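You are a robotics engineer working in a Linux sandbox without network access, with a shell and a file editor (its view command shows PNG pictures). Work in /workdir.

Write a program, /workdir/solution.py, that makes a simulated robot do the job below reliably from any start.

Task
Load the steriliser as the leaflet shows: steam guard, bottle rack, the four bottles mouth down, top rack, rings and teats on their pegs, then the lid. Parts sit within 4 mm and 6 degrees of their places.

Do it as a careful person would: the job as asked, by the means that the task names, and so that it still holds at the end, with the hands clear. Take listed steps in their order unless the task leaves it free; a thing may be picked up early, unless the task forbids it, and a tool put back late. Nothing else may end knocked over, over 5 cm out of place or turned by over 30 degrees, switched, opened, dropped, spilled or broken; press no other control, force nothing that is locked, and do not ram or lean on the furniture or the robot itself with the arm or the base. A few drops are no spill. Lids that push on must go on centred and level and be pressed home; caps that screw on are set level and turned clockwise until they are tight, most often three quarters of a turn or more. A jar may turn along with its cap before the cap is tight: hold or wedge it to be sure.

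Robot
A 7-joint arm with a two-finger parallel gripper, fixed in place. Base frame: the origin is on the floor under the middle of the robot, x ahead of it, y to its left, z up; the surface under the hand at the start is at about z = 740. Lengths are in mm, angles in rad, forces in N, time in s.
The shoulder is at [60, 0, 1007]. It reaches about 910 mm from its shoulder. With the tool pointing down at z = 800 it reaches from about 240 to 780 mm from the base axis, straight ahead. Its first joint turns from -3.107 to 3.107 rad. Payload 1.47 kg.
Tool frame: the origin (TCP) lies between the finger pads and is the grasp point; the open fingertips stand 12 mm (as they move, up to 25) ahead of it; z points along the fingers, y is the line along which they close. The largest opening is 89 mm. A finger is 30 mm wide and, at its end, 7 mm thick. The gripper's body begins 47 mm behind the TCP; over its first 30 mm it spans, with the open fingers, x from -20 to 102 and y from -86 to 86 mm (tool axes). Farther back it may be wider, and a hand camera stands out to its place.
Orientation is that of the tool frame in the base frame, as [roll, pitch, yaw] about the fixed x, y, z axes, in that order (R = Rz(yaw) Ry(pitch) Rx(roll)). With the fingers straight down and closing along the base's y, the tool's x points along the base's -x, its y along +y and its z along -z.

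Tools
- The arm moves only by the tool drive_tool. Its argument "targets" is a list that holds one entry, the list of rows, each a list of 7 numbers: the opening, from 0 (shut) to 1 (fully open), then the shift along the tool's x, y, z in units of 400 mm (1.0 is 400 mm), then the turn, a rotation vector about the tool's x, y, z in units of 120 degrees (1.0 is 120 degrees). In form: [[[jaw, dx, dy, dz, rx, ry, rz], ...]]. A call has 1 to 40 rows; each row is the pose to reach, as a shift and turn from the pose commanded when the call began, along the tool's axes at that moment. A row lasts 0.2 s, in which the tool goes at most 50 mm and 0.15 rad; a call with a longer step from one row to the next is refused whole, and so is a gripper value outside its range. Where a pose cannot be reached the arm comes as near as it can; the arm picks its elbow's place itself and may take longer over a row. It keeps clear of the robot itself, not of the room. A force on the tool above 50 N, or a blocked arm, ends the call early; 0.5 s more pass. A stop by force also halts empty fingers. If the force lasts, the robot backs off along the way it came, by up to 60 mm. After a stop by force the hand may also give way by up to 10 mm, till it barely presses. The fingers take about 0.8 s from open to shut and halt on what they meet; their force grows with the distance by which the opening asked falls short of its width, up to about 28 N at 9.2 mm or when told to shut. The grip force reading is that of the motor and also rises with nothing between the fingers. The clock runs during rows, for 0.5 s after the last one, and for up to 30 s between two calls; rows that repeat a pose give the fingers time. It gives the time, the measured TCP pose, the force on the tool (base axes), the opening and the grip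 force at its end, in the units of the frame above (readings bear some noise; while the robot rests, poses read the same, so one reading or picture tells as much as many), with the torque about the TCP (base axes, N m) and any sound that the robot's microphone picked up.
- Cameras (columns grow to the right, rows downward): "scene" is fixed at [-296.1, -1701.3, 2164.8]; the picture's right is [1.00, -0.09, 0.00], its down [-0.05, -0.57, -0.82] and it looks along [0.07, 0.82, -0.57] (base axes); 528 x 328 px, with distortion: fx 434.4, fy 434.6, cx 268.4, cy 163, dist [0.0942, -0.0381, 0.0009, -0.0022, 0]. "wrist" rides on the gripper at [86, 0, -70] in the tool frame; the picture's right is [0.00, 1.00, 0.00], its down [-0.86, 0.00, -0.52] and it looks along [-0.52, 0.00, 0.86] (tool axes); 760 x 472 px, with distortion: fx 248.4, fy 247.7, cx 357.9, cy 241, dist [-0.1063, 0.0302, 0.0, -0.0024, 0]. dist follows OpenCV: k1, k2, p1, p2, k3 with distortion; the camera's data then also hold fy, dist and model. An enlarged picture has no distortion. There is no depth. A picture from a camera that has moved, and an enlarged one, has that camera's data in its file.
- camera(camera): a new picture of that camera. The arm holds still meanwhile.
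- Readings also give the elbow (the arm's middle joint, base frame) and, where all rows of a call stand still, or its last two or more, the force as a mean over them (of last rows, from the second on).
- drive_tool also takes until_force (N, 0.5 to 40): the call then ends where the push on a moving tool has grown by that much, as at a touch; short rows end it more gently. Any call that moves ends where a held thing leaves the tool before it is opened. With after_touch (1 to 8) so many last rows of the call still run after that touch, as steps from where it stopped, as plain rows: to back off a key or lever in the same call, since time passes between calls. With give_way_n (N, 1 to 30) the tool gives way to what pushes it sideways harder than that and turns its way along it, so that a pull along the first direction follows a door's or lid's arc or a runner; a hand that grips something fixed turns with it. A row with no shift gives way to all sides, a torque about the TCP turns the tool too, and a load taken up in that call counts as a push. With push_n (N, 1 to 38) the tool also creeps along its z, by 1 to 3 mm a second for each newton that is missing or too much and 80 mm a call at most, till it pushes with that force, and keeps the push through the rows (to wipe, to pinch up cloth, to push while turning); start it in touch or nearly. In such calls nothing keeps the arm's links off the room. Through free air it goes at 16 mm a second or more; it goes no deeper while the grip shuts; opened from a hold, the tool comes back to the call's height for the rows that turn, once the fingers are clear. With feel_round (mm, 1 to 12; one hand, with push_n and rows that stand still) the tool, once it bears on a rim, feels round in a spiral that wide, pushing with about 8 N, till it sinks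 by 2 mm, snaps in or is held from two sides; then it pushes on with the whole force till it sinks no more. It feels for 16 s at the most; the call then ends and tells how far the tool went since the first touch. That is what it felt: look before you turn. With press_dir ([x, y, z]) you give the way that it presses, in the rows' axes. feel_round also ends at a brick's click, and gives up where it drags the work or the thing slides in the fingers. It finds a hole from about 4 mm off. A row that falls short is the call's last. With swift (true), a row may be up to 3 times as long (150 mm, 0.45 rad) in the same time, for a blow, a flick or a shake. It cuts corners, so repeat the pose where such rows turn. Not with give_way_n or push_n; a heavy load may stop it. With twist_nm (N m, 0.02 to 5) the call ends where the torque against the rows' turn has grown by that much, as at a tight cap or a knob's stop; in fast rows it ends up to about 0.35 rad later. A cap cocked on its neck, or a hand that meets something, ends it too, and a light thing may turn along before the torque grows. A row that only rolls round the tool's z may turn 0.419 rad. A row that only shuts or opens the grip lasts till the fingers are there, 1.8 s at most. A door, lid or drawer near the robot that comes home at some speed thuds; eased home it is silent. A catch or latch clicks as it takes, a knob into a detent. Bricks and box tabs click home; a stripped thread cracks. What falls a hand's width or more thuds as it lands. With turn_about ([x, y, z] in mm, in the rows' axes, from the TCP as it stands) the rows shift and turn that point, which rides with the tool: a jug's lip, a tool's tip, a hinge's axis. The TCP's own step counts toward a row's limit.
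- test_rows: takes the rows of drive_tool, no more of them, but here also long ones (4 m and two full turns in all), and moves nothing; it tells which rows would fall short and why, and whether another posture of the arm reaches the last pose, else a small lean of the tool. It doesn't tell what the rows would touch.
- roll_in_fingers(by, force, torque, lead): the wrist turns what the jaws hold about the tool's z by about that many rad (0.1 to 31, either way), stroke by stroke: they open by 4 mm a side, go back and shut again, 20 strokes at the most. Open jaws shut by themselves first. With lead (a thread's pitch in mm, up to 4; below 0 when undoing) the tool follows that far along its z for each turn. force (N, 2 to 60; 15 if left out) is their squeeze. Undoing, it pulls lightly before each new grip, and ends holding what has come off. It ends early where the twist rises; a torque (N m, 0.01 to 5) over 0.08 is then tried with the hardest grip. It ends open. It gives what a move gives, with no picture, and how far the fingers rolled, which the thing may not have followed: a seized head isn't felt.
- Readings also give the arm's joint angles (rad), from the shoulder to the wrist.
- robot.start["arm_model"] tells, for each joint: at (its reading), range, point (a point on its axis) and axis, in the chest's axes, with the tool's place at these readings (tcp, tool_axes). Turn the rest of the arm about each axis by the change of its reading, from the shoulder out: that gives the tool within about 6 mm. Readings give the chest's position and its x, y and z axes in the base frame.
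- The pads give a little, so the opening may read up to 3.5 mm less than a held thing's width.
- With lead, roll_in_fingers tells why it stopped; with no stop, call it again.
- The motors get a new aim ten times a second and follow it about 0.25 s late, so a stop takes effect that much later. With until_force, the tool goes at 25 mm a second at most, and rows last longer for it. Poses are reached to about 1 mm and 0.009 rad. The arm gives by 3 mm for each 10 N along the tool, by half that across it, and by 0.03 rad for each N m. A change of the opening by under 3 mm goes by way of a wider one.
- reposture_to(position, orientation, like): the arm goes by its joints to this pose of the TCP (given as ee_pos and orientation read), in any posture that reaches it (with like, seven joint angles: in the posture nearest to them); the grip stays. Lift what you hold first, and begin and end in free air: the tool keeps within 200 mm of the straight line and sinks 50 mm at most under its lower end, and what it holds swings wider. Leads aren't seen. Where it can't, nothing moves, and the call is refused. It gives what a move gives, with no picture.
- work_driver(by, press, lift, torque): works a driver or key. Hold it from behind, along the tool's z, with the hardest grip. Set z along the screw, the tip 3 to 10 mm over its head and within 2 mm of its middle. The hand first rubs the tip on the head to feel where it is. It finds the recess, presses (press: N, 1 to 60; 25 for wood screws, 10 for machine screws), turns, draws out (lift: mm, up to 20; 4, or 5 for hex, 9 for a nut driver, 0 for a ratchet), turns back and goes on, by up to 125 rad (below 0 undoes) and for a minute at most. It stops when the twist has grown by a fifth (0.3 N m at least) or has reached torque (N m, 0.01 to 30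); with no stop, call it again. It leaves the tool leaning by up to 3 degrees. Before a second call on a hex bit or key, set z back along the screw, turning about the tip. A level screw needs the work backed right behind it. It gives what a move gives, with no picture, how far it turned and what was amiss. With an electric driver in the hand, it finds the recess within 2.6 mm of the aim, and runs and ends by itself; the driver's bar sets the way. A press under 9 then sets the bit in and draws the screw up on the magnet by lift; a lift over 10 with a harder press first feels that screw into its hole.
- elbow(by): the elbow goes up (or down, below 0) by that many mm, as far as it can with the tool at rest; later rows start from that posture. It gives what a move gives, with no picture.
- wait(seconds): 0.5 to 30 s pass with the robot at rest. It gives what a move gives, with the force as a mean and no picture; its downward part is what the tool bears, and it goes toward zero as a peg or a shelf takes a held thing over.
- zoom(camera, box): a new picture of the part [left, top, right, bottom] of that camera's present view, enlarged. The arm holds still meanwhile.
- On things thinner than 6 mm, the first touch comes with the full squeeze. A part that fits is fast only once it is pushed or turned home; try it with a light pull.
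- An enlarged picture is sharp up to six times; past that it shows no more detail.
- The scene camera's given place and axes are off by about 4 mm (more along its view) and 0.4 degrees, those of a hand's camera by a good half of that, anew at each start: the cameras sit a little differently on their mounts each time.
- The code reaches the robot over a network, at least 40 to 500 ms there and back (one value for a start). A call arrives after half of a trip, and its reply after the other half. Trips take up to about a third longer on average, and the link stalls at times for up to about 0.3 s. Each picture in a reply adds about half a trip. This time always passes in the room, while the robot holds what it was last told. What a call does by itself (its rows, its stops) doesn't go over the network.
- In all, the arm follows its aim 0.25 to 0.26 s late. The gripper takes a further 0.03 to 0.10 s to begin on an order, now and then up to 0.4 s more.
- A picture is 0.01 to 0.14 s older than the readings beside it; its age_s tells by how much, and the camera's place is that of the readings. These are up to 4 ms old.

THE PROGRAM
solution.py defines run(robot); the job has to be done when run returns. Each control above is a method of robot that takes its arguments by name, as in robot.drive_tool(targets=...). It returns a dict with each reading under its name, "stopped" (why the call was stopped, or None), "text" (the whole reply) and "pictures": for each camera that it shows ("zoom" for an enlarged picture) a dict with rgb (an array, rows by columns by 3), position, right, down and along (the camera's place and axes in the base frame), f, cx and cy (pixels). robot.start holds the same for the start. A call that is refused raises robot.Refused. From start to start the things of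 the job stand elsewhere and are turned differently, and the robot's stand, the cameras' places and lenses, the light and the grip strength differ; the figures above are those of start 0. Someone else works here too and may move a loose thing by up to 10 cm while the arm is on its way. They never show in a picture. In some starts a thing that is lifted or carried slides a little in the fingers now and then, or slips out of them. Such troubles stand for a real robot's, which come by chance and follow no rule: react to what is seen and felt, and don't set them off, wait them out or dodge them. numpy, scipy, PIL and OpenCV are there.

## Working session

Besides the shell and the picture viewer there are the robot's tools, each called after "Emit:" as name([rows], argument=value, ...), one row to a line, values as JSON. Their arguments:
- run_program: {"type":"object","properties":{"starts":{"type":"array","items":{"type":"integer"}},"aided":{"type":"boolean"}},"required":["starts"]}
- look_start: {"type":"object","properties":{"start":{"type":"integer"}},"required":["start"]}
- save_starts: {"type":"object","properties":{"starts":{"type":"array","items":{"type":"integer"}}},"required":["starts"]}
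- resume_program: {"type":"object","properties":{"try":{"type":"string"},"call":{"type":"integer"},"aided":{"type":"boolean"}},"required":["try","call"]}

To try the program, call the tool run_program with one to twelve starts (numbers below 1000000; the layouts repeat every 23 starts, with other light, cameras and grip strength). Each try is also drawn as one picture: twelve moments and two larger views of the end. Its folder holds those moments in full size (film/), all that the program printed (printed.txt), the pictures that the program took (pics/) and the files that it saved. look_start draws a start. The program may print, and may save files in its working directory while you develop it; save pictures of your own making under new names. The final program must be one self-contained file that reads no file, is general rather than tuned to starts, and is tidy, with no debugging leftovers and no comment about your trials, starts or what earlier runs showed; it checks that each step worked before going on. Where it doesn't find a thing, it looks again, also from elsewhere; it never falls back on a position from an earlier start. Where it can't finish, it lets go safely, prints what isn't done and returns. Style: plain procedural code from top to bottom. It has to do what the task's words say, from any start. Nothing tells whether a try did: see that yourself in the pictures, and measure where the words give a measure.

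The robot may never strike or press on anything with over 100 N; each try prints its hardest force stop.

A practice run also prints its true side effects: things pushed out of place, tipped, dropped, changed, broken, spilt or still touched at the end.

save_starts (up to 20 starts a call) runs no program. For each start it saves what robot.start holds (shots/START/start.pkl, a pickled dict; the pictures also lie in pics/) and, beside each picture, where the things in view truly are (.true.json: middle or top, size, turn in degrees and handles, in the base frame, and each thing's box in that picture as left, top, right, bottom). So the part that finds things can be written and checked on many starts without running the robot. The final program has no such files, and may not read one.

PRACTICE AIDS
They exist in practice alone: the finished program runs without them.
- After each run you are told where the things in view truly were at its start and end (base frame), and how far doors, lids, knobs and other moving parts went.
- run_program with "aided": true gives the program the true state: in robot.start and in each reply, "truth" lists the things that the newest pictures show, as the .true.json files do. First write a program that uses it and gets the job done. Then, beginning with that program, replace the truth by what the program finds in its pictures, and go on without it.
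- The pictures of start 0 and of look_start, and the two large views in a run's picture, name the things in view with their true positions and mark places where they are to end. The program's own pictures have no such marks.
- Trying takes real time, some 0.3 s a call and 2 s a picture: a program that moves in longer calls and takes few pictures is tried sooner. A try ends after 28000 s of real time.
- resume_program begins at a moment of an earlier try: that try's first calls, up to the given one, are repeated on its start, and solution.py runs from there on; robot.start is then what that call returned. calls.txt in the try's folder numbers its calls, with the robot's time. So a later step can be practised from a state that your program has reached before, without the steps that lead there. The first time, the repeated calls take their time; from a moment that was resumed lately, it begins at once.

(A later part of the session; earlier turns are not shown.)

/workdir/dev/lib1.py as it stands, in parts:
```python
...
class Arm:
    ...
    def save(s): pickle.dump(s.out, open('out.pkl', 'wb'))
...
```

View /workdir/view/a.png

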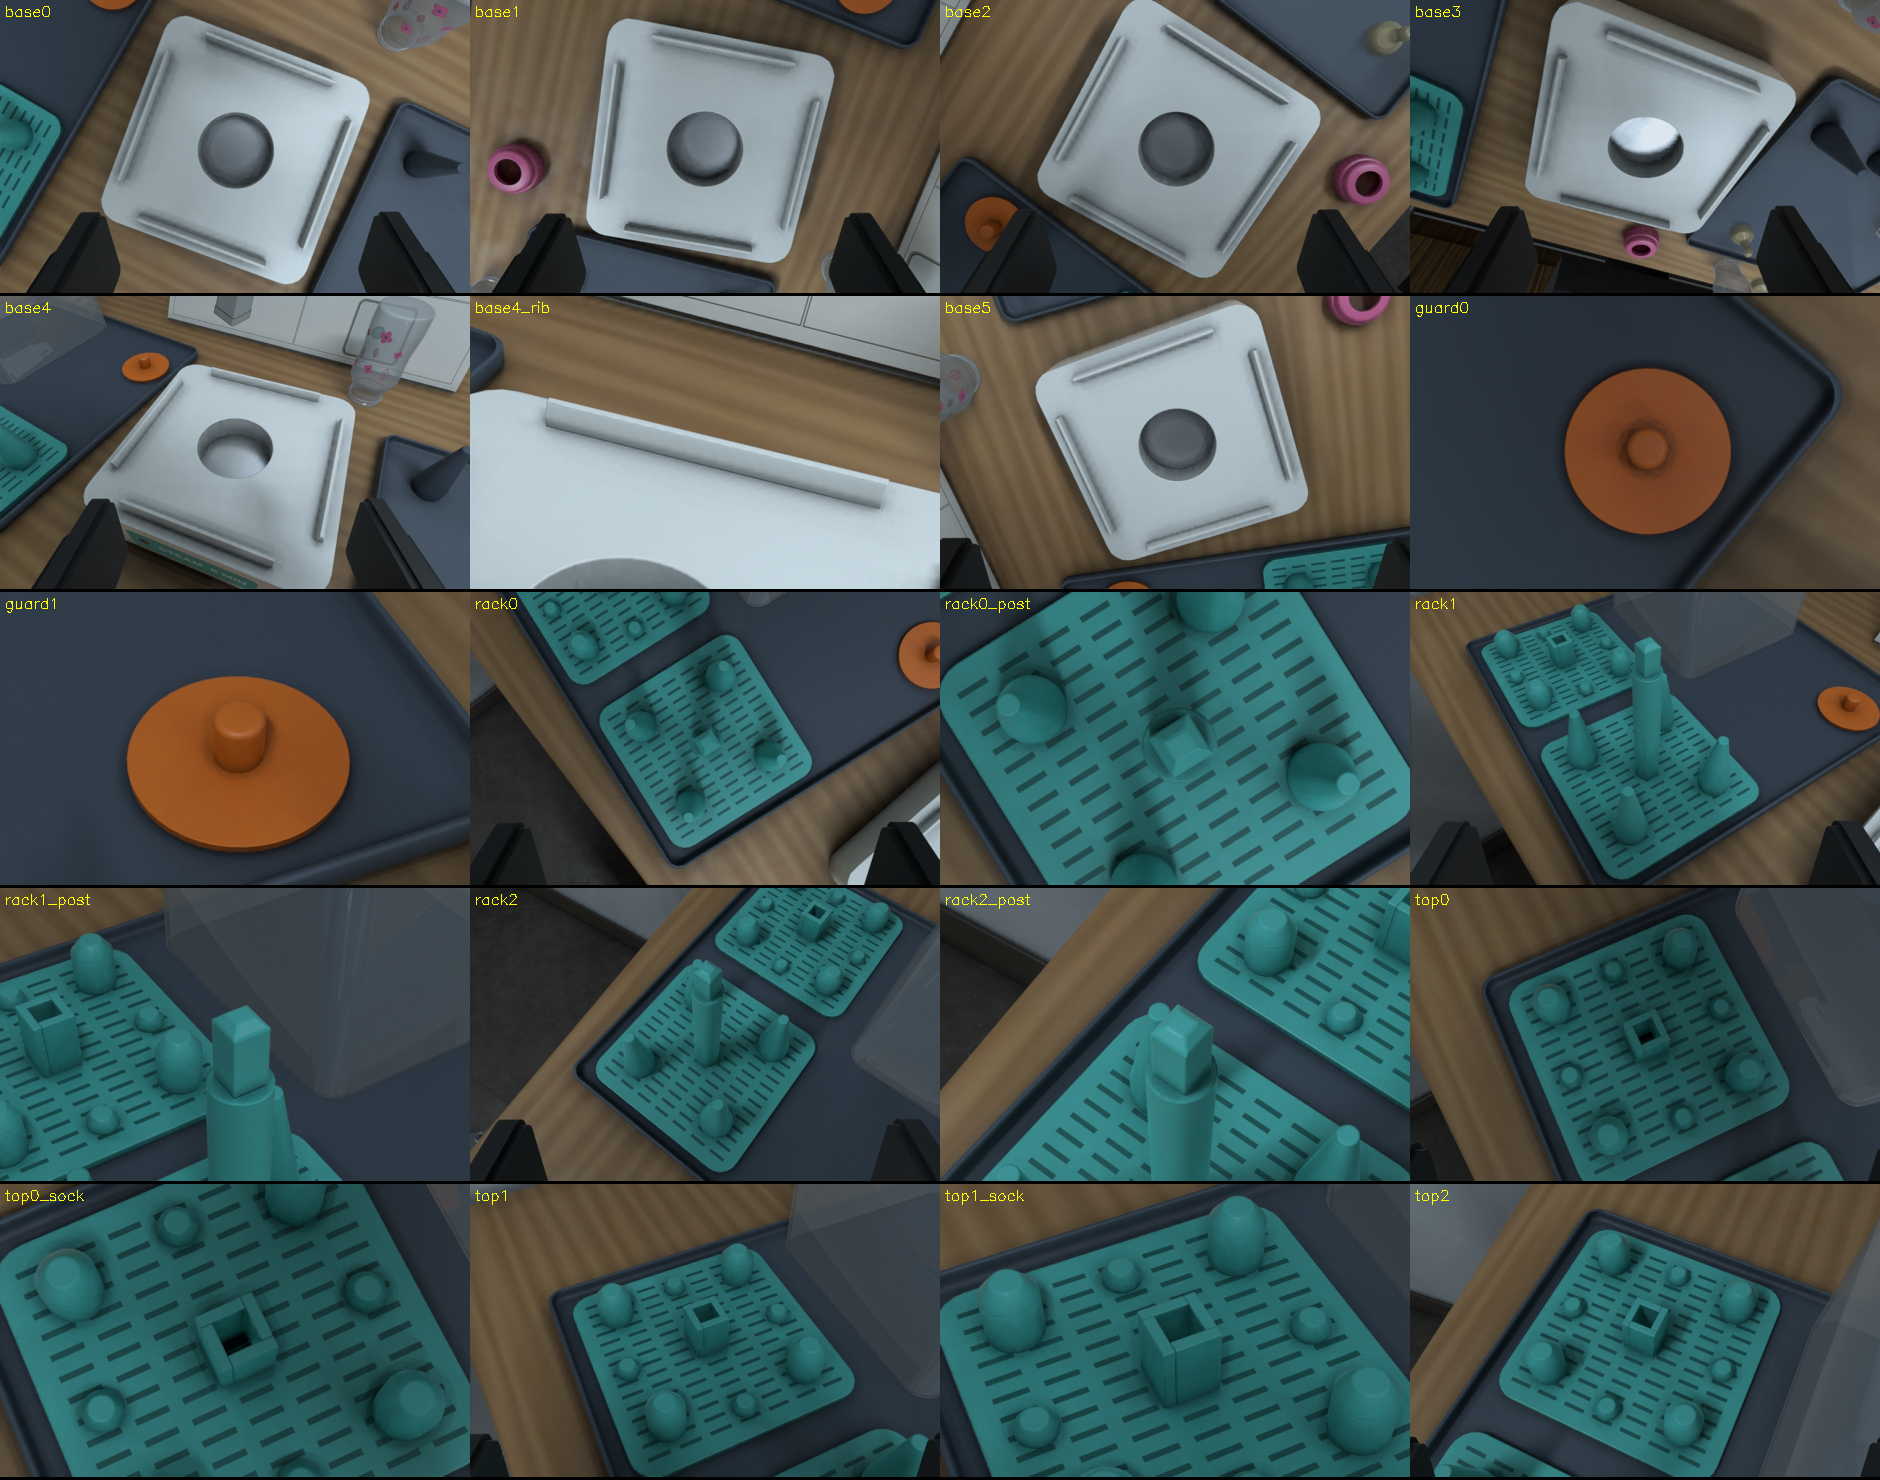

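View /workdir/view/b.png

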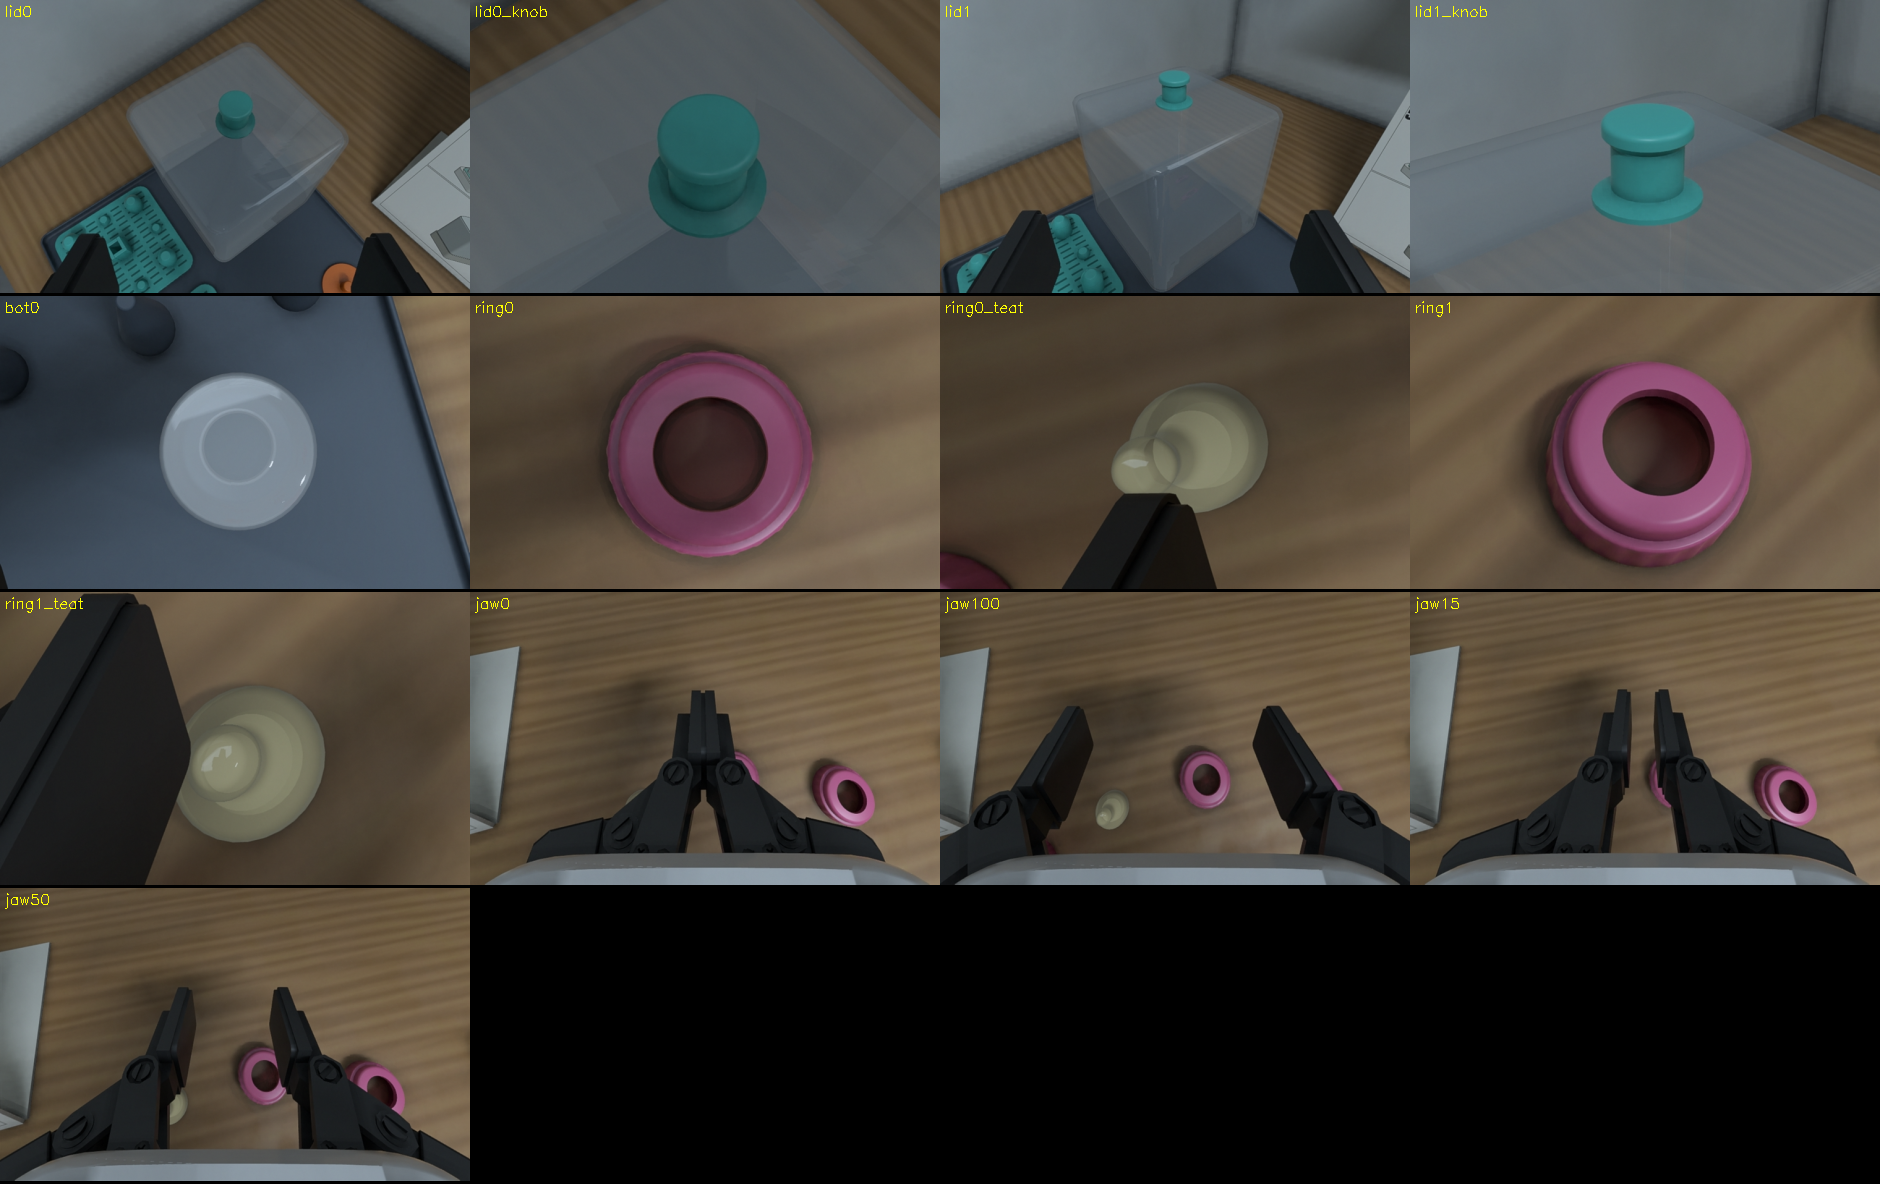

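```bash
cd /workdir; cat > dev/cal0.py <<'E'
import sys; sys.path.insert(0,'dev')
from lib1 import *
from scipy.optimize import least_squares
from scipy.ndimage import map_coordinates, gaussian_filter
out=pickle.load(open('runs/006_start0/out.pkl','rb'))
def cam(pic,he):
    C=np.column_stack([pic['right'],pic['down'],pic['along']]); u,_,v=np.linalg.svd(C); C=u@v
    return pic['position']+C@he[:3], C@cv2.Rodrigues(np.radians(he[3:6]))[0]
def pr(pic,he,P):
    c,C=cam(pic,he); d=(P-c)@C
    return d[...,:2]/d[...,2:]*pic['f']*(1+(he[6] if len(he)>6 else 0))+[pic['cx'],pic['cy']]
def place(P,x):
    return P@Rot.from_euler('z',x[3],degrees=True).as_matrix().T+x[:3]
def model(d):
    h,r,w=d; P=[];T=[];kind=[]
    for k in range(4):
        R=Rot.from_euler('z',90*k,degrees=True).as_matrix()
        for t in np.linspace(-1,1,30): P.append(R@[h,t*66,0]); T.append(R@[1,0,0]); kind.append(0)
        for t in np.linspace(0.2,1.37,8): n=np.array([np.cos(t),np.sin(t),0]); P.append(R@([h-r,h-r,0]+r*n)); T.append(R@n); kind.append(1)
    for t in np.linspace(0,2*np.pi,60,endpoint=False): n=np.array([np.cos(t),np.sin(t),0]); P.append(w*n); T.append(-n); kind.append(2)
    return np.array(P),np.array(T),np.array(kind)
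if __name__=='__main__':
  for free_f in (0,1):
    names=['base0','base1','base2','base3','base4','base5']
    x=np.r_[np.zeros(7),518,214,790,-86,88,18,30.5]
    for rng in (14,8,4,2,2):
        obs=[]
        for n in names:
            pic=out[n]; g=gaussian_filter(pic['rgb'].astype(float)[:,:,2],0.7)
            P,N,kind=model(x[11:]); uv=pr(pic,x[:7],place(P,x[7:11])); T=np.cross(N,[0,0,1])
            t=pr(pic,x[:7],place(P+.1*T,x[7:11]))-uv; nn=np.c_[t[:,1],-t[:,0]]; nn/=np.linalg.norm(nn,axis=1)[:,None]
            nn*=np.sign(((pr(pic,x[:7],place(P+.1*N,x[7:11]))-uv)*nn).sum(1))[:,None]
            s=np.arange(-rng-1,rng+1.01,.25); q=uv[:,None]+s[None,:,None]*nn[:,None]
            v=map_coordinates(g,[q[...,1],q[...,0]],order=3,mode='nearest'); d=-(v[:,8:]-v[:,:-8]); k=d.argmax(1); ok=(d.max(1)>20)&(k>0)&(k<d.shape[1]-1)
            obs.append((pic,ok,uv+s[4:-4][k][:,None]*nn,nn))
        def res(x):
            P=place(model(x[11:])[0],x[7:11])
            return np.concatenate([((pr(pic,x[:7],P)-q)*nn).sum(1)[ok] for pic,ok,q,nn in obs]+[[x[6]*(1 if free_f else 1e5)]])
        s=least_squares(res,x,loss='cauchy',f_scale=max(.3,rng/6),x_scale='jac'); x=s.x
    print(x[:7]*[1,1,1,1,1,1,100],x[7:],np.median(np.abs(s.fun)),np.std(s.fun))
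    P=place(model(x[11:])[0],x[7:11])
    for pic,ok,q,nn in obs:
        r=((pr(pic,x[:7],P)-q)*nn).sum(1); A=np.c_[nn,np.ones(len(nn))][ok&(abs(r)<1.5)]
        print(ok.sum(),np.median(np.abs(r[ok])).round(2),np.linalg.lstsq(A,r[ok&(abs(r)<1.5)],rcond=None)[0],pic['f'],pic['age_s'])
    if not free_f: np.save('dev/he0.npy',x[:6])
E
python3 dev/cal0.py
```

```text
[-1.12 -1.79  6.04  0.13  0.03  0.22  0.  ] [518.42 213.63 790.36 -85.83  90.17  18.67  31.43] 0.2344836577900436 0.3972544346504583
212 0.52 [0.32 0.7  0.  ] 492.6 0.022
212 0.22 [ 0.1  -0.11  0.04] 502.6 0.047
208 0.01 [-0.04 -0.01  0.01] 497.4 0.036
191 0.27 [-0.28  0.15  0.2 ] 453.2 0.05
193 0.25 [-0.09  0.05 -0.23] 451.0 0.048
211 0.02 [-0.03 -0.11 -0.02] 747.5 0.034
[-1.12 -1.72  6.19  0.13  0.03  0.18  0.78] [518.44 213.63 790.28 -85.79  89.46  18.48  31.18] 0.2335120784277 0.3814816734154441
212 0.46 [0.32 0.57 0.02] 492.6 0.022
212 0.24 [ 0.15 -0.15  0.05] 502.6 0.047
208 0.02 [-0.04 -0.03  0.02] 497.4 0.036
191 0.26 [-0.22  0.2   0.18] 453.2 0.05
193 0.29 [-0.09 -0.01 -0.34] 451.0 0.048
211 0.03 [-0.05 -0.1  -0.02] 747.5 0.034
```

```bash
cd /workdir; sed -i 's/\[\[x\[6\]\*(1 if free_f else 1e5)\]\])/[[x[6]*(1 if free_f else 1e5),(x[11]-88)*100]])/; s/^        s=least_squares(res,x,loss=.cauchy./        s=least_squares(res,x,loss="soft_l1"/' dev/cal0.py; python3 dev/cal0.py
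```

```text
[-0.99 -2.    8.72  0.07  0.01  0.29  0.  ] [518.45 213.62 790.48 -85.9   89.18  18.39  31.11] 0.2534354749741193 3.406461930171846
212 0.49 [0.26 0.51 0.01] 492.6 0.022
212 0.25 [ 0.09 -0.2   0.01] 502.6 0.047
208 0.01 [-0.11 -0.09  0.01] 497.4 0.036
192 0.46 [-0.33  0.19  0.28] 453.2 0.05
193 0.24 [-0.08  0.   -0.18] 451.0 0.048
212 0.51 [-0.07 -0.29 -0.46] 747.5 0.034
[-0.93 -1.79  7.28  0.11 -0.01  0.2   2.15] [518.49 213.64 790.01 -85.82  88.    18.17  30.68] 0.24919872970223042 0.4021828500242266
212 0.25 [0.26 0.43 0.06] 492.6 0.022
212 0.25 [ 0.19 -0.21  0.06] 502.6 0.047
208 0.25 [-0.11 -0.04  0.06] 497.4 0.036
192 0.26 [-0.25  0.22  0.2 ] 453.2 0.05
190 0.26 [-0.13 -0.03 -0.32] 451.0 0.048
212 0.24 [-0.06 -0.16 -0.11] 747.5 0.034
```

```bash
cd /workdir; cat > dev/t2.py <<'E'
import sys; sys.path.insert(0,'dev')
from cal0 import *
he=np.array([-0.93,-1.79,7.28,0.11,-0.01,0.2,0.0215])
def ortho(pic,x,half,res=5):
    g=np.arange(-half*res,half*res)/res
    X,Y=np.meshgrid(g,-g); P=place(np.stack([X,Y,0*X],-1),np.array(x,float))
    uv=pr(pic,he,P).astype(np.float32)
    im=cv2.remap(pic['rgb'][:,:,::-1],uv[...,0],uv[...,1],cv2.INTER_CUBIC)
    im=np.clip(im*1.4,0,255).astype(np.uint8)
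    for v in range(-half//10*10,half,10):
        c=int((v+half)*res); cv2.line(im,(c,0),(c,8),(0,255,255)); cv2.line(im,(0,c),(8,c),(0,255,255))
        if v%20==0: cv2.putText(im,str(v),(c-8,20),0,0.35,(0,255,255)); cv2.putText(im,str(-v),(10,c+4),0,0.35,(0,255,255))
    return im
if __name__=='__main__':
    cv2.imwrite('view/a.png',np.hstack([ortho(out['rack0'],[405,453,748,-95],80),ortho(out['top0'],[422,628,748,-95],80)]))
E
python3 dev/t2.py
```

```text
(no output)
```

View /workdir/view/a.png

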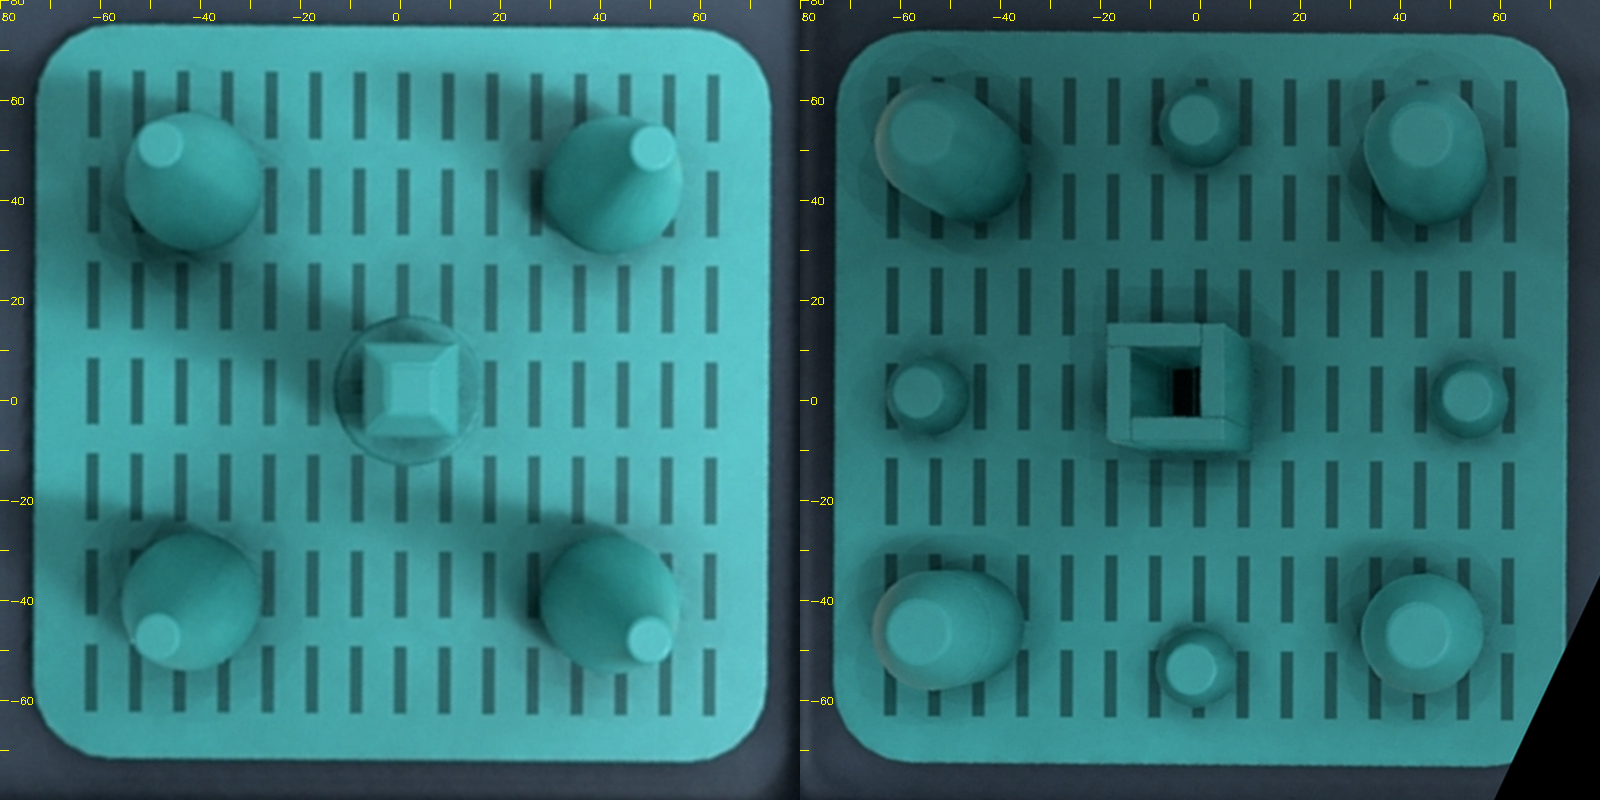

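```bash
cd /workdir; cat > dev/dims.py <<'E'
import sys; sys.path.insert(0,'dev')
from cal0 import *
A=np.linspace(0,2*np.pi,48,endpoint=False)
def circ(r,z,x=0,y=0): return np.c_[x+r*np.cos(A),y+r*np.sin(A),np.full(48,z)]
def rsq(h,r,z):
    t=np.linspace(0,np.pi/2,7); q=np.c_[h-r+r*np.cos(t),h-r+r*np.sin(t)]
    return np.vstack([np.c_[q@np.array([[np.cos(k*np.pi/2),np.sin(k*np.pi/2)],[-np.sin(k*np.pi/2),np.cos(k*np.pi/2)]]),np.full(7,z)] for k in range(4)])
def box(hx,hy,z,x=0,y=0): return np.array([[x+a*hx,y+b*hy,z] for a,b in((1,1),(-1,1),(-1,-1),(1,-1))],float)
def lathe(prof,x=0,y=0): return np.vstack([circ(r,z,x,y) for r,z in prof])
def fitdims(pics,fn,d0,fixed=(),he=None,rngs=(8,5,3,2,2),thr=3,draw=None,union=False,chan=None):
    d=dict(d0); keys=[k for k in d if k not in fixed]
    def world(d): return [place(P,np.array([d['x'],d['y'],d['z'],d['yaw']])) for P in fn(d)]
    def HE(d): return np.array([d['h%d'%i] for i in range(6)]) if 'h0' in d else he
    for rng in rngs:
        obs=[]; W=world(d)
        for pic in pics:
            im=gaussian_filter(pic['rgb'].astype(float),(0.7,0.7,0))
            if chan is not None: im=chan(im)[...,None]
            S=[]; base=0; hulls=[]
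            for P in W:
                uv=pr(pic,HE(d),P); h=cv2.convexHull(uv.astype(np.float32),returnPoints=False).ravel(); hulls.append(uv[h])
                for a,b in zip(h,np.roll(h,-1)):
                    L=np.linalg.norm(uv[b]-uv[a])
                    if L<0.5: continue
                    n=max(1,int(L/5)); t=(uv[b]-uv[a])/L
                    for f in (np.arange(n)+.5)/n: S.append((base+a,base+b,f,t[1],-t[0]))
                base+=len(P)
            S=np.array(S); a=S[:,0].astype(int); b=S[:,1].astype(int); f=S[:,2:3]; nn=S[:,3:]
            X=np.vstack(W); uv=pr(pic,HE(d),X[a]*(1-f)+X[b]*f)
            s=np.arange(-rng-1,rng+1.01,.25); q=uv[:,None]+s[None,:,None]*nn[:,None]
            v=np.stack([map_coordinates(im[...,c],[q[...,1],q[...,0]],order=1,mode='nearest') for c in range(im.shape[2])],-1)
            g=np.linalg.norm(v[:,8:]-v[:,:-8],axis=2); k=g.argmax(1)
            ok=(g.max(1)>thr)&(k>0)&(k<g.shape[1]-1)&(uv>3).all(1)&(uv<[756,468]).all(1)
            if union:
                o=uv+.7*nn
                for H in hulls: ok&=np.array([cv2.pointPolygonTest(H.astype(np.float32),tuple(map(float,p)),False)<0 for p in o])
            obs.append((pic,a[ok],b[ok],f[ok],(uv+s[4:-4][k][:,None]*nn)[ok],nn[ok],uv[ok]))
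        x0=np.array([d0[k] for k in keys],float)
        def res(x):
            e=dict(d,**dict(zip(keys,x))); X=np.vstack(world(e))
            return np.concatenate([((pr(pic,HE(e),X[a]*(1-f)+X[b]*f)-q)*nn).sum(1) for pic,a,b,f,q,nn,_ in obs]+[(x-x0)*0.1])
        s=least_squares(res,[d[k] for k in keys],loss='cauchy',f_scale=max(.4,rng/5),x_scale='jac',max_nfev=15); d.update(zip(keys,s.x))
    print({k:round(float(v),2) for k,v in d.items()},'med',np.median(np.abs(s.fun)).round(2))
    ims=[]
    for pic,a,b,f,q,nn,uv in obs:
        im=np.clip(pic['rgb'][:472,:,::-1]*1.3,0,255).astype(np.uint8).copy()
        for p in uv: cv2.circle(im,(int(p[0]*8),int(p[1]*8)),6,(0,0,255),-1,cv2.LINE_AA,3)
        ims.append(im)
    return d,ims
def sheet(ims,name,cols=2):
    ims=list(ims)
    while len(ims)%cols: ims.append(ims[0]*0)
    cv2.imwrite(name,np.vstack([np.hstack(ims[i:i+cols]) for i in range(0,len(ims),cols)]))
def slots(d): return [box(d['sw'],d['sl'],d['t'],i*d['px'],j*d['py']) for i in range(-7,8) for j in range(-3,4)]
E
cat > dev/t3.py <<'E'
import sys; sys.path.insert(0,'dev')
from dims import *
O=lambda *n:[out[k] for k in n]
he=np.array([-1.12,-1.79,6.04,0.13,0.03,0.22])
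d,i0=fitdims(O('base0','base1','base2','base3','base4','base5'),lambda d:[rsq(d['h'],d['r'],50),circ(d['w'],50)],dict(x=518.4,y=213.6,z=740.3,yaw=-85.8,h=90,r=18,w=31.4,**{'h%d'%i:he[i] for i in range(6)}),fixed=['h'],thr=15,rngs=(3,2,2))
he=np.array([d['h%d'%i] for i in range(6)]); np.save('dev/he0.npy',he)
pl=dict(h=75,r=15,t=4,sw=1.25,sl=6.8,px=9.06,py=19.6)
d1,i1=fitdims(O('rack0','rack0_post','rack1','rack2'),lambda d:[rsq(d['h'],d['r'],d['t'])]+slots(d),dict(x=405.5,y=452.5,z=744,yaw=-95.2,**pl),fixed=['z'],he=he,thr=10,rngs=(2.5,2,1.5,1.5))
d2,i2=fitdims(O('top0','top0_sock','top1','top2','top1_sock'),lambda d:[rsq(d['h'],d['r'],d['t'])]+slots(d),dict(x=421.7,y=628,z=744,yaw=-95.2,**pl),fixed=['z'],he=he,thr=10,rngs=(2.5,2,1.5,1.5))
sheet([i1[0],i1[2],i2[1],i2[2]],'view/a.png')
E
python3 dev/t3.py
```

```text
{'x': 518.44, 'y': 213.65, 'z': 740.46, 'yaw': -85.88, 'h': 90.0, 'r': 18.15, 'w': 31.44, 'h0': -1.14, 'h1': -1.94, 'h2': 6.43, 'h3': 0.09, 'h4': 0.03, 'h5': 0.28} med 0.25
{'x': 406.44, 'y': 452.37, 'z': 744.0, 'yaw': -95.43, 'h': 74.67, 'r': 15.84, 't': 6.03, 'sw': 1.27, 'sl': 6.82, 'px': 9.0, 'py': 19.47} med 0.25
{'x': 422.4, 'y': 627.9, 'z': 744.0, 'yaw': -95.41, 'h': 74.78, 'r': 15.95, 't': 4.46, 'sw': 1.27, 'sl': 6.83, 'px': 9.01, 'py': 19.51} med 0.25
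```

```bash
cd /workdir; cat > dev/t4.py <<'E'
import sys; sys.path.insert(0,'dev')
from dims import *
he=np.load('dev/he0.npy')
pl=dict(h=75,r=16,t=5,sw=1.27,sl=6.83,px=9.02,py=19.53)
# per-view pose of each object, hand-eye fixed
for n in ('rack0','rack0_post','rack1','rack2'):
    print(n,end=' '); fitdims([out[n]],lambda d:[rsq(d['h'],d['r'],d['t'])]+slots(d),dict(x=406,y=452.5,z=744,yaw=-95.4,**pl),fixed=list(pl),he=he,thr=10,rngs=(2.5,2,1.5))
for n in ('top0','top0_sock','top1','top1_sock','top2'):
    print(n,end=' '); fitdims([out[n]],lambda d:[rsq(d['h'],d['r'],d['t'])]+slots(d),dict(x=422.4,y=628,z=744,yaw=-95.4,**pl),fixed=list(pl),he=he,thr=10,rngs=(2.5,2,1.5))
for n in ('base0','base1','base2','base3','base4','base5'):
    print(n,end=' ');fitdims([out[n]],lambda d:[rsq(90,18,50),circ(31.45,50)],dict(x=518.4,y=213.6,z=740.3,yaw=-85.8),he=he,thr=15,rngs=(3,2,2))
E
python3 dev/t4.py | cut -c1-75
```

```text
rack0 {'x': 406.52, 'y': 452.48, 'z': 743.81, 'yaw': -95.45, 'h': 75.0, 'r'
rack0_post {'x': 406.46, 'y': 452.34, 'z': 743.9, 'yaw': -95.43, 'h': 75.0,
rack1 {'x': 406.22, 'y': 452.68, 'z': 744.41, 'yaw': -95.41, 'h': 75.0, 'r'
rack2 {'x': 406.11, 'y': 453.21, 'z': 743.5, 'yaw': -95.43, 'h': 75.0, 'r':
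top0 {'x': 422.44, 'y': 627.97, 'z': 742.95, 'yaw': -95.42, 'h': 75.0, 'r':
top0_sock {'x': 422.51, 'y': 628.05, 'z': 742.77, 'yaw': -95.41, 'h': 75.0,
top1 {'x': 422.37, 'y': 627.99, 'z': 743.51, 'yaw': -95.41, 'h': 75.0, 'r':
top1_sock {'x': 422.48, 'y': 628.02, 'z': 743.25, 'yaw': -95.4, 'h': 75.0, 
top2 {'x': 422.23, 'y': 628.25, 'z': 742.79, 'yaw': -95.44, 'h': 75.0, 'r':
base0 {'x': 518.66, 'y': 213.9, 'z': 740.46, 'yaw': -85.9} med 0.24
base1 {'x': 518.4, 'y': 213.55, 'z': 740.42, 'yaw': -85.88} med 0.25
base2 {'x': 518.4, 'y': 213.62, 'z': 740.4, 'yaw': -85.88} med 0.01
base3 {'x': 518.3, 'y': 213.42, 'z': 740.02, 'yaw': -85.86} med 0.25
base4 {'x': 518.26, 'y': 213.58, 'z': 740.64, 'yaw': -85.88} med 0.25
base5 {'x': 518.42, 'y': 213.64, 'z': 740.72, 'yaw': -85.89} med 0.24
```

```bash
cd /workdir; cat > dev/t5.py <<'E'
import sys; sys.path.insert(0,'dev')
from dims import *
he=np.load('dev/he0.npy')
O=lambda *n:[out[k] for k in n]
C4=((1,1),(1,-1),(-1,1),(-1,-1)); E4=((1,0),(0,1),(-1,0),(0,-1))
def rack(d): return [lathe([(d['r0'],5),(d['r1'],d['z1'])],a*d['p'],b*d['p']) for a,b in C4]+[circ(d['r1'],d['z1'],a*d['p'],b*d['p']) for a,b in C4]+[lathe([(d['pr'],5),(d['pr'],d['pz'])]),np.vstack([box(d['s'],d['s'],d['pz']),box(d['s'],d['s'],d['sz']),box(d['s2'],d['s2'],146)]),box(d['s2'],d['s2'],146)]
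d,i1=fitdims(O('rack0','rack0_post','rack1','rack1_post','rack2','rack2_post'),rack,dict(x=406.3,y=452.6,z=744,yaw=-95.43,p=43,r0=14,r1=4,z1=55,pr=10.5,pz=124,s=6,sz=142,s2=3.5),fixed=['x','y','z','yaw'],he=he,thr=4,rngs=(8,6,4,3,2))
def top(d): return [lathe([(d['R'],4),(d['R'],d['Z1']),(d['R2'],d['Z2'])],a*d['P'],b*d['P']) for a,b in C4]+[circ(d['R2'],d['Z2'],a*d['P'],b*d['P']) for a,b in C4]+[lathe([(d['r'],4),(d['r'],d['z1']),(d['r2'],d['z2'])],a*d['p'],b*d['p']) for a,b in E4]+[circ(d['r2'],d['z2'],a*d['p'],b*d['p']) for a,b in E4]+[np.vstack([box(d['s'],d['s'],4),box(d['s'],d['s'],d['sz'])]),box(d['si'],d['si'],d['sz'])]
d,i2=fitdims(O('top0','top0_sock','top1','top1_sock','top2'),top,dict(x=422.4,y=628.05,z=743.5,yaw=-95.41,P=47,R=12,Z1=18,R2=6,Z2=28,p=55,r=7.5,z1=7,r2=4.5,z2=12,s=11,si=6.7,sz=34),fixed=['x','y','z','yaw'],he=he,thr=4,rngs=(6,4,3,2,2))
sheet([i1[1],i1[2],i1[3],i1[5],i2[1],i2[3]],'view/a.png')
E
python3 dev/t5.py
```

```text
{'x': 406.3, 'y': 452.6, 'z': 744.0, 'yaw': -95.43, 'p': 42.03, 'r0': 13.47, 'r1': 4.01, 'z1': 65.31, 'pr': 10.48, 'pz': 122.35, 's': 6.0, 'sz': 143.42, 's2': 3.36} med 0.51
{'x': 422.4, 'y': 628.05, 'z': 743.5, 'yaw': -95.41, 'P': 47.04, 'R': 11.43, 'Z1': 24.92, 'R2': 6.29, 'Z2': 31.46, 'p': 55.05, 'r': 7.89, 'z1': 7.89, 'r2': 5.01, 'z2': 11.39, 's': 10.88, 'si': 6.57, 'sz': 34.53} med 0.49
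```

View /workdir/view/a.png

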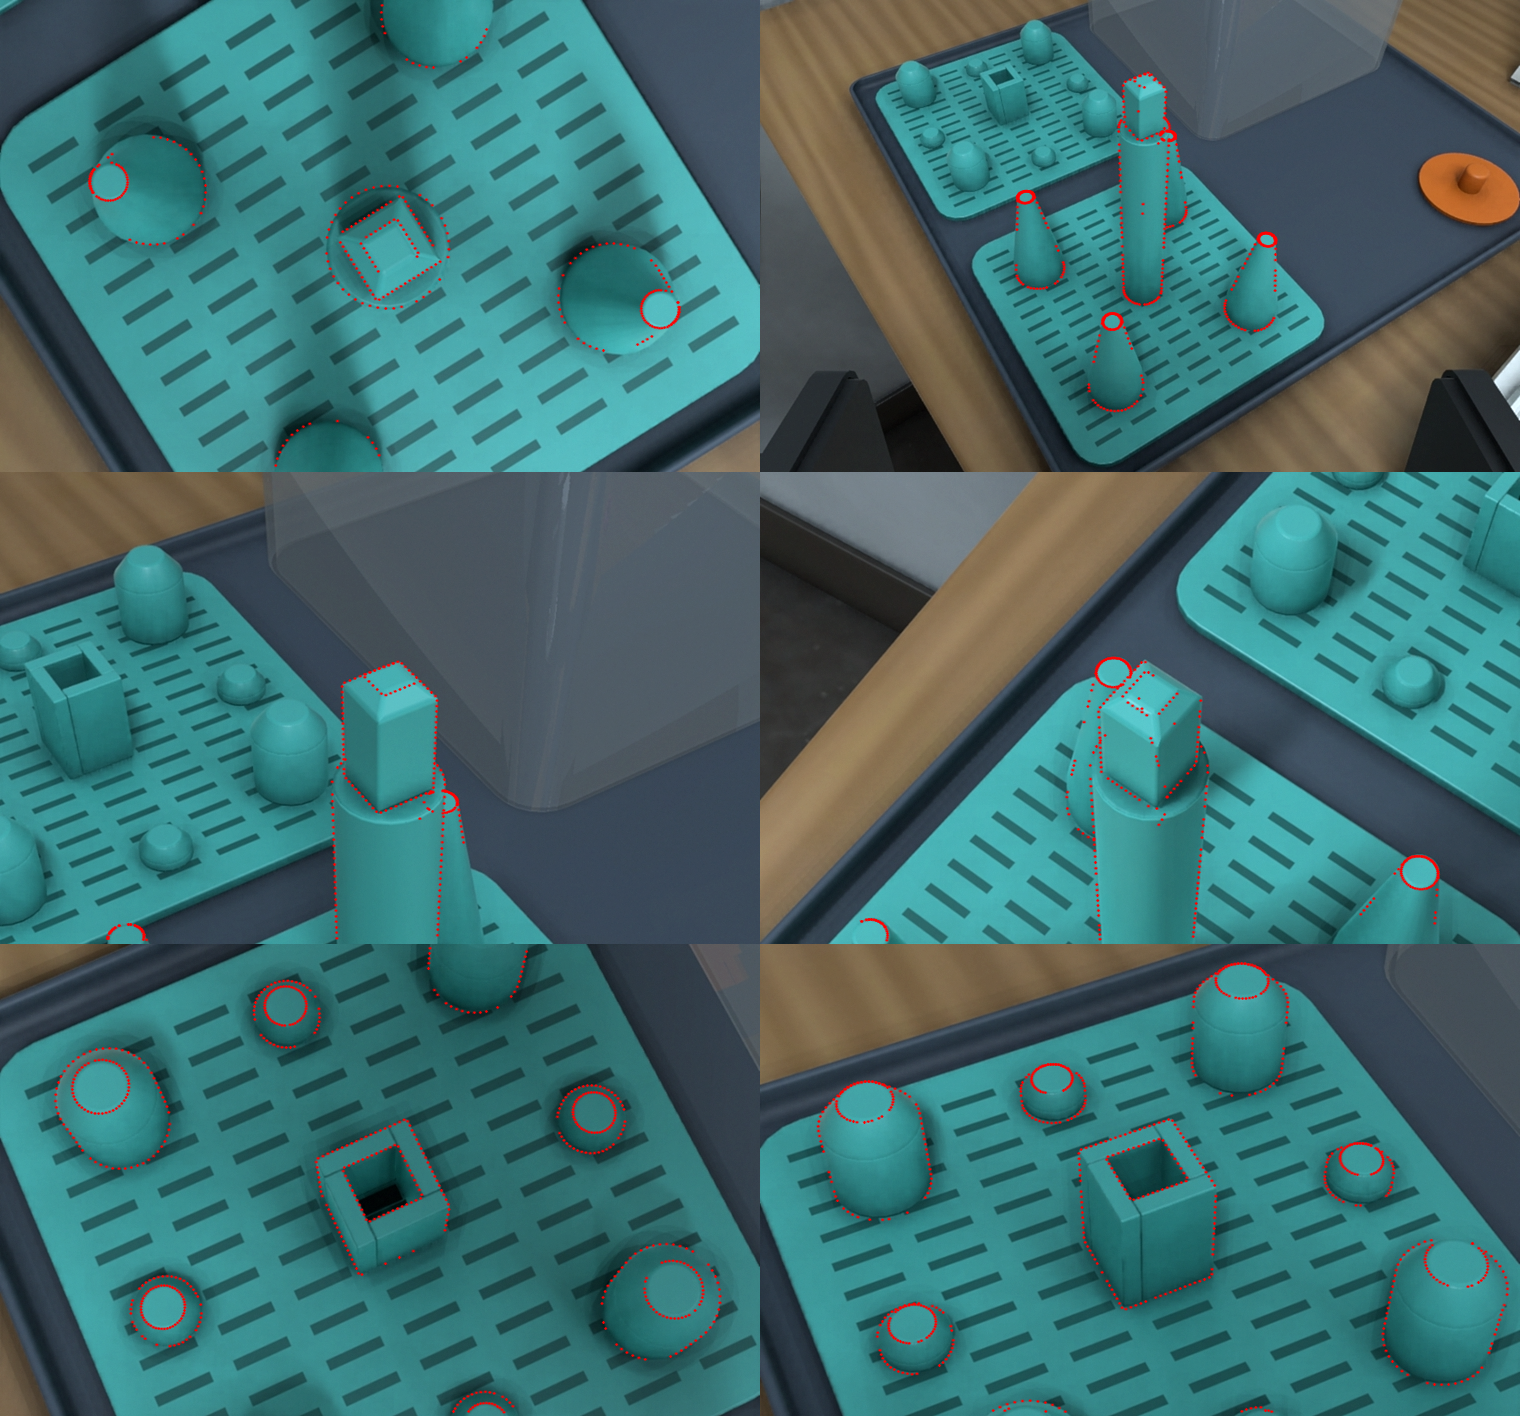

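```bash
cd /workdir; cat > dev/t6.py <<'E'
import sys; sys.path.insert(0,'dev')
from dims import *
he=np.load('dev/he0.npy')
o4=pickle.load(open('runs/004_start0/out.pkl','rb')); out.update({'4'+k:v for k,v in o4.items()})
O=lambda *n:[out[k] for k in n]
seg=lambda pf:[lathe(pf[i:i+2]) for i in range(len(pf)-1)]
print('guard');d,i1=fitdims(O('guard0','guard1','4guard_side2'),lambda d:[lathe([(d['r'],0),(d['r'],d['t'])]),lathe([(d['k'],d['t']),(d['k'],d['h']-1.5),(d['k']-1.5,d['h'])])],dict(x=618,y=390,z=744,yaw=0,r=30.5,t=3,k=7,h=19),fixed=['z','yaw'],he=he,thr=4,rngs=(8,6,4,3,2))
print('knob');d,i2=fitdims(O('lid0_knob','lid1_knob'),lambda d:[lathe([(d['r0'],d['z0']),(d['r0'],d['z0']+1.5)]),lathe([(d['r1'],d['z0']+2),(d['r1'],d['z1'])]),lathe([(d['r2'],d['z1']),(d['r2'],d['z2']-1.5),(d['r2']-1.5,d['z2'])])],dict(x=605,y=598,z=744,yaw=0,r0=20,z0=179,r1=12.5,z1=202,r2=15,z2=208),fixed=['z','yaw'],he=he,thr=6,rngs=(14,8,6,4,3,2),union=True)
print('lid');d,i3=fitdims(O('lid0','lid1','4lid_side'),lambda e:[np.vstack([rsq(e['h'],e['r'],0),rsq(e['h2'],e['r'],e['H']-2),rsq(e['h2']-2,e['r']-2,e['H'])])],dict(x=d['x'],y=d['y'],z=744,yaw=-95.4,h=86,h2=86,r=12,H=179),fixed=['z'],he=he,thr=4,rngs=(8,6,4,3,2),union=True)
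print('ring');d,i4=fitdims(O('ring0','ring1'),lambda d:[lathe([(d['r'],0),(d['r'],d['z1'])]),lathe([(d['r2'],d['z1']),(d['r2'],d['z2']),(d['r3'],21)]),circ(d['ri'],21)],dict(x=725,y=-202,z=740,yaw=0,r=24.2,z1=13,r2=21,z2=18,r3=19,ri=13),fixed=['z','yaw'],he=he,thr=6,rngs=(14,8,6,4,3,2))
def side(pic,x,half,H,res=8):
    c,C=cam(pic,he); v=np.array(x[:3])-c; v[2]=0; v/=np.linalg.norm(v); t=np.array([v[1],-v[0],0])
    X,Z=np.meshgrid(np.arange(-half*res,half*res)/res,np.arange(H*res,-15*res,-1)/res); P=np.array(x[:3])+X[...,None]*t+Z[...,None]*[0,0,1]
    uv=pr(pic,he,P).astype(np.float32); im=cv2.remap(pic['rgb'][:,:,::-1],uv[...,0],uv[...,1],cv2.INTER_CUBIC); im=np.clip(im*1.5,0,255).astype(np.uint8)
    for z in range(0,H,5): cv2.line(im,(0,(H-z)*res),(10,(H-z)*res),(0,255,255)); cv2.putText(im,str(z),(12,(H-z)*res+4),0,.35,(0,255,255))
    for z in range(-half,half,5): cv2.line(im,((z+half)*res,im.shape[0]-10),((z+half)*res,im.shape[0]),(0,255,255)); cv2.putText(im,str(z),((z+half)*res-6,im.shape[0]-12),0,.3,(0,255,255))
    print('elev',np.degrees(np.arcsin((c[2]-x[2]-H/2)/np.linalg.norm(c-x[:3]-[0,0,H/2]))))
    return im
a=side(out['4bottle_side'],[340,-1,740],35,120,7); b=side(out['4teat_side'],[418,29,744],25,45,16); c=side(out['4ring_side'],[693,-35,740],30,45,16)
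h=max(i.shape[0] for i in (a,b,c)); cv2.imwrite('view/b.png',np.hstack([cv2.copyMakeBorder(i,0,h-i.shape[0],0,0,0) for i in (a,b,c)]))
sheet([i1[1],i2[1],i3[0],i3[1],i3[2],i4[1]],'view/a.png')
E
python3 dev/t6.py
```

```text
guard
{'x': 618.34, 'y': 390.06, 'z': 744.0, 'yaw': 0.0, 'r': 30.26, 't': 4.55, 'k': 6.98, 'h': 19.17} med 0.42
knob
{'x': 605.54, 'y': 598.04, 'z': 744.0, 'yaw': 0.0, 'r0': 20.01, 'z0': 178.59, 'r1': 12.91, 'z1': 203.29, 'r2': 15.85, 'z2': 208.61} med 0.26
lid
{'x': 605.59, 'y': 598.5, 'z': 744.0, 'yaw': -95.37, 'h': 85.83, 'h2': 85.41, 'r': 13.25, 'H': 176.87} med 0.26
ring
{'x': 725.05, 'y': -201.91, 'z': 740.0, 'yaw': 0.0, 'r': 23.89, 'z1': 12.6, 'r2': 20.8, 'z2': 18.66, 'r3': 19.0, 'ri': 12.77} med 0.63
elev 14.696997119964468
elev 22.807333277708256
elev 35.42334344022942
```

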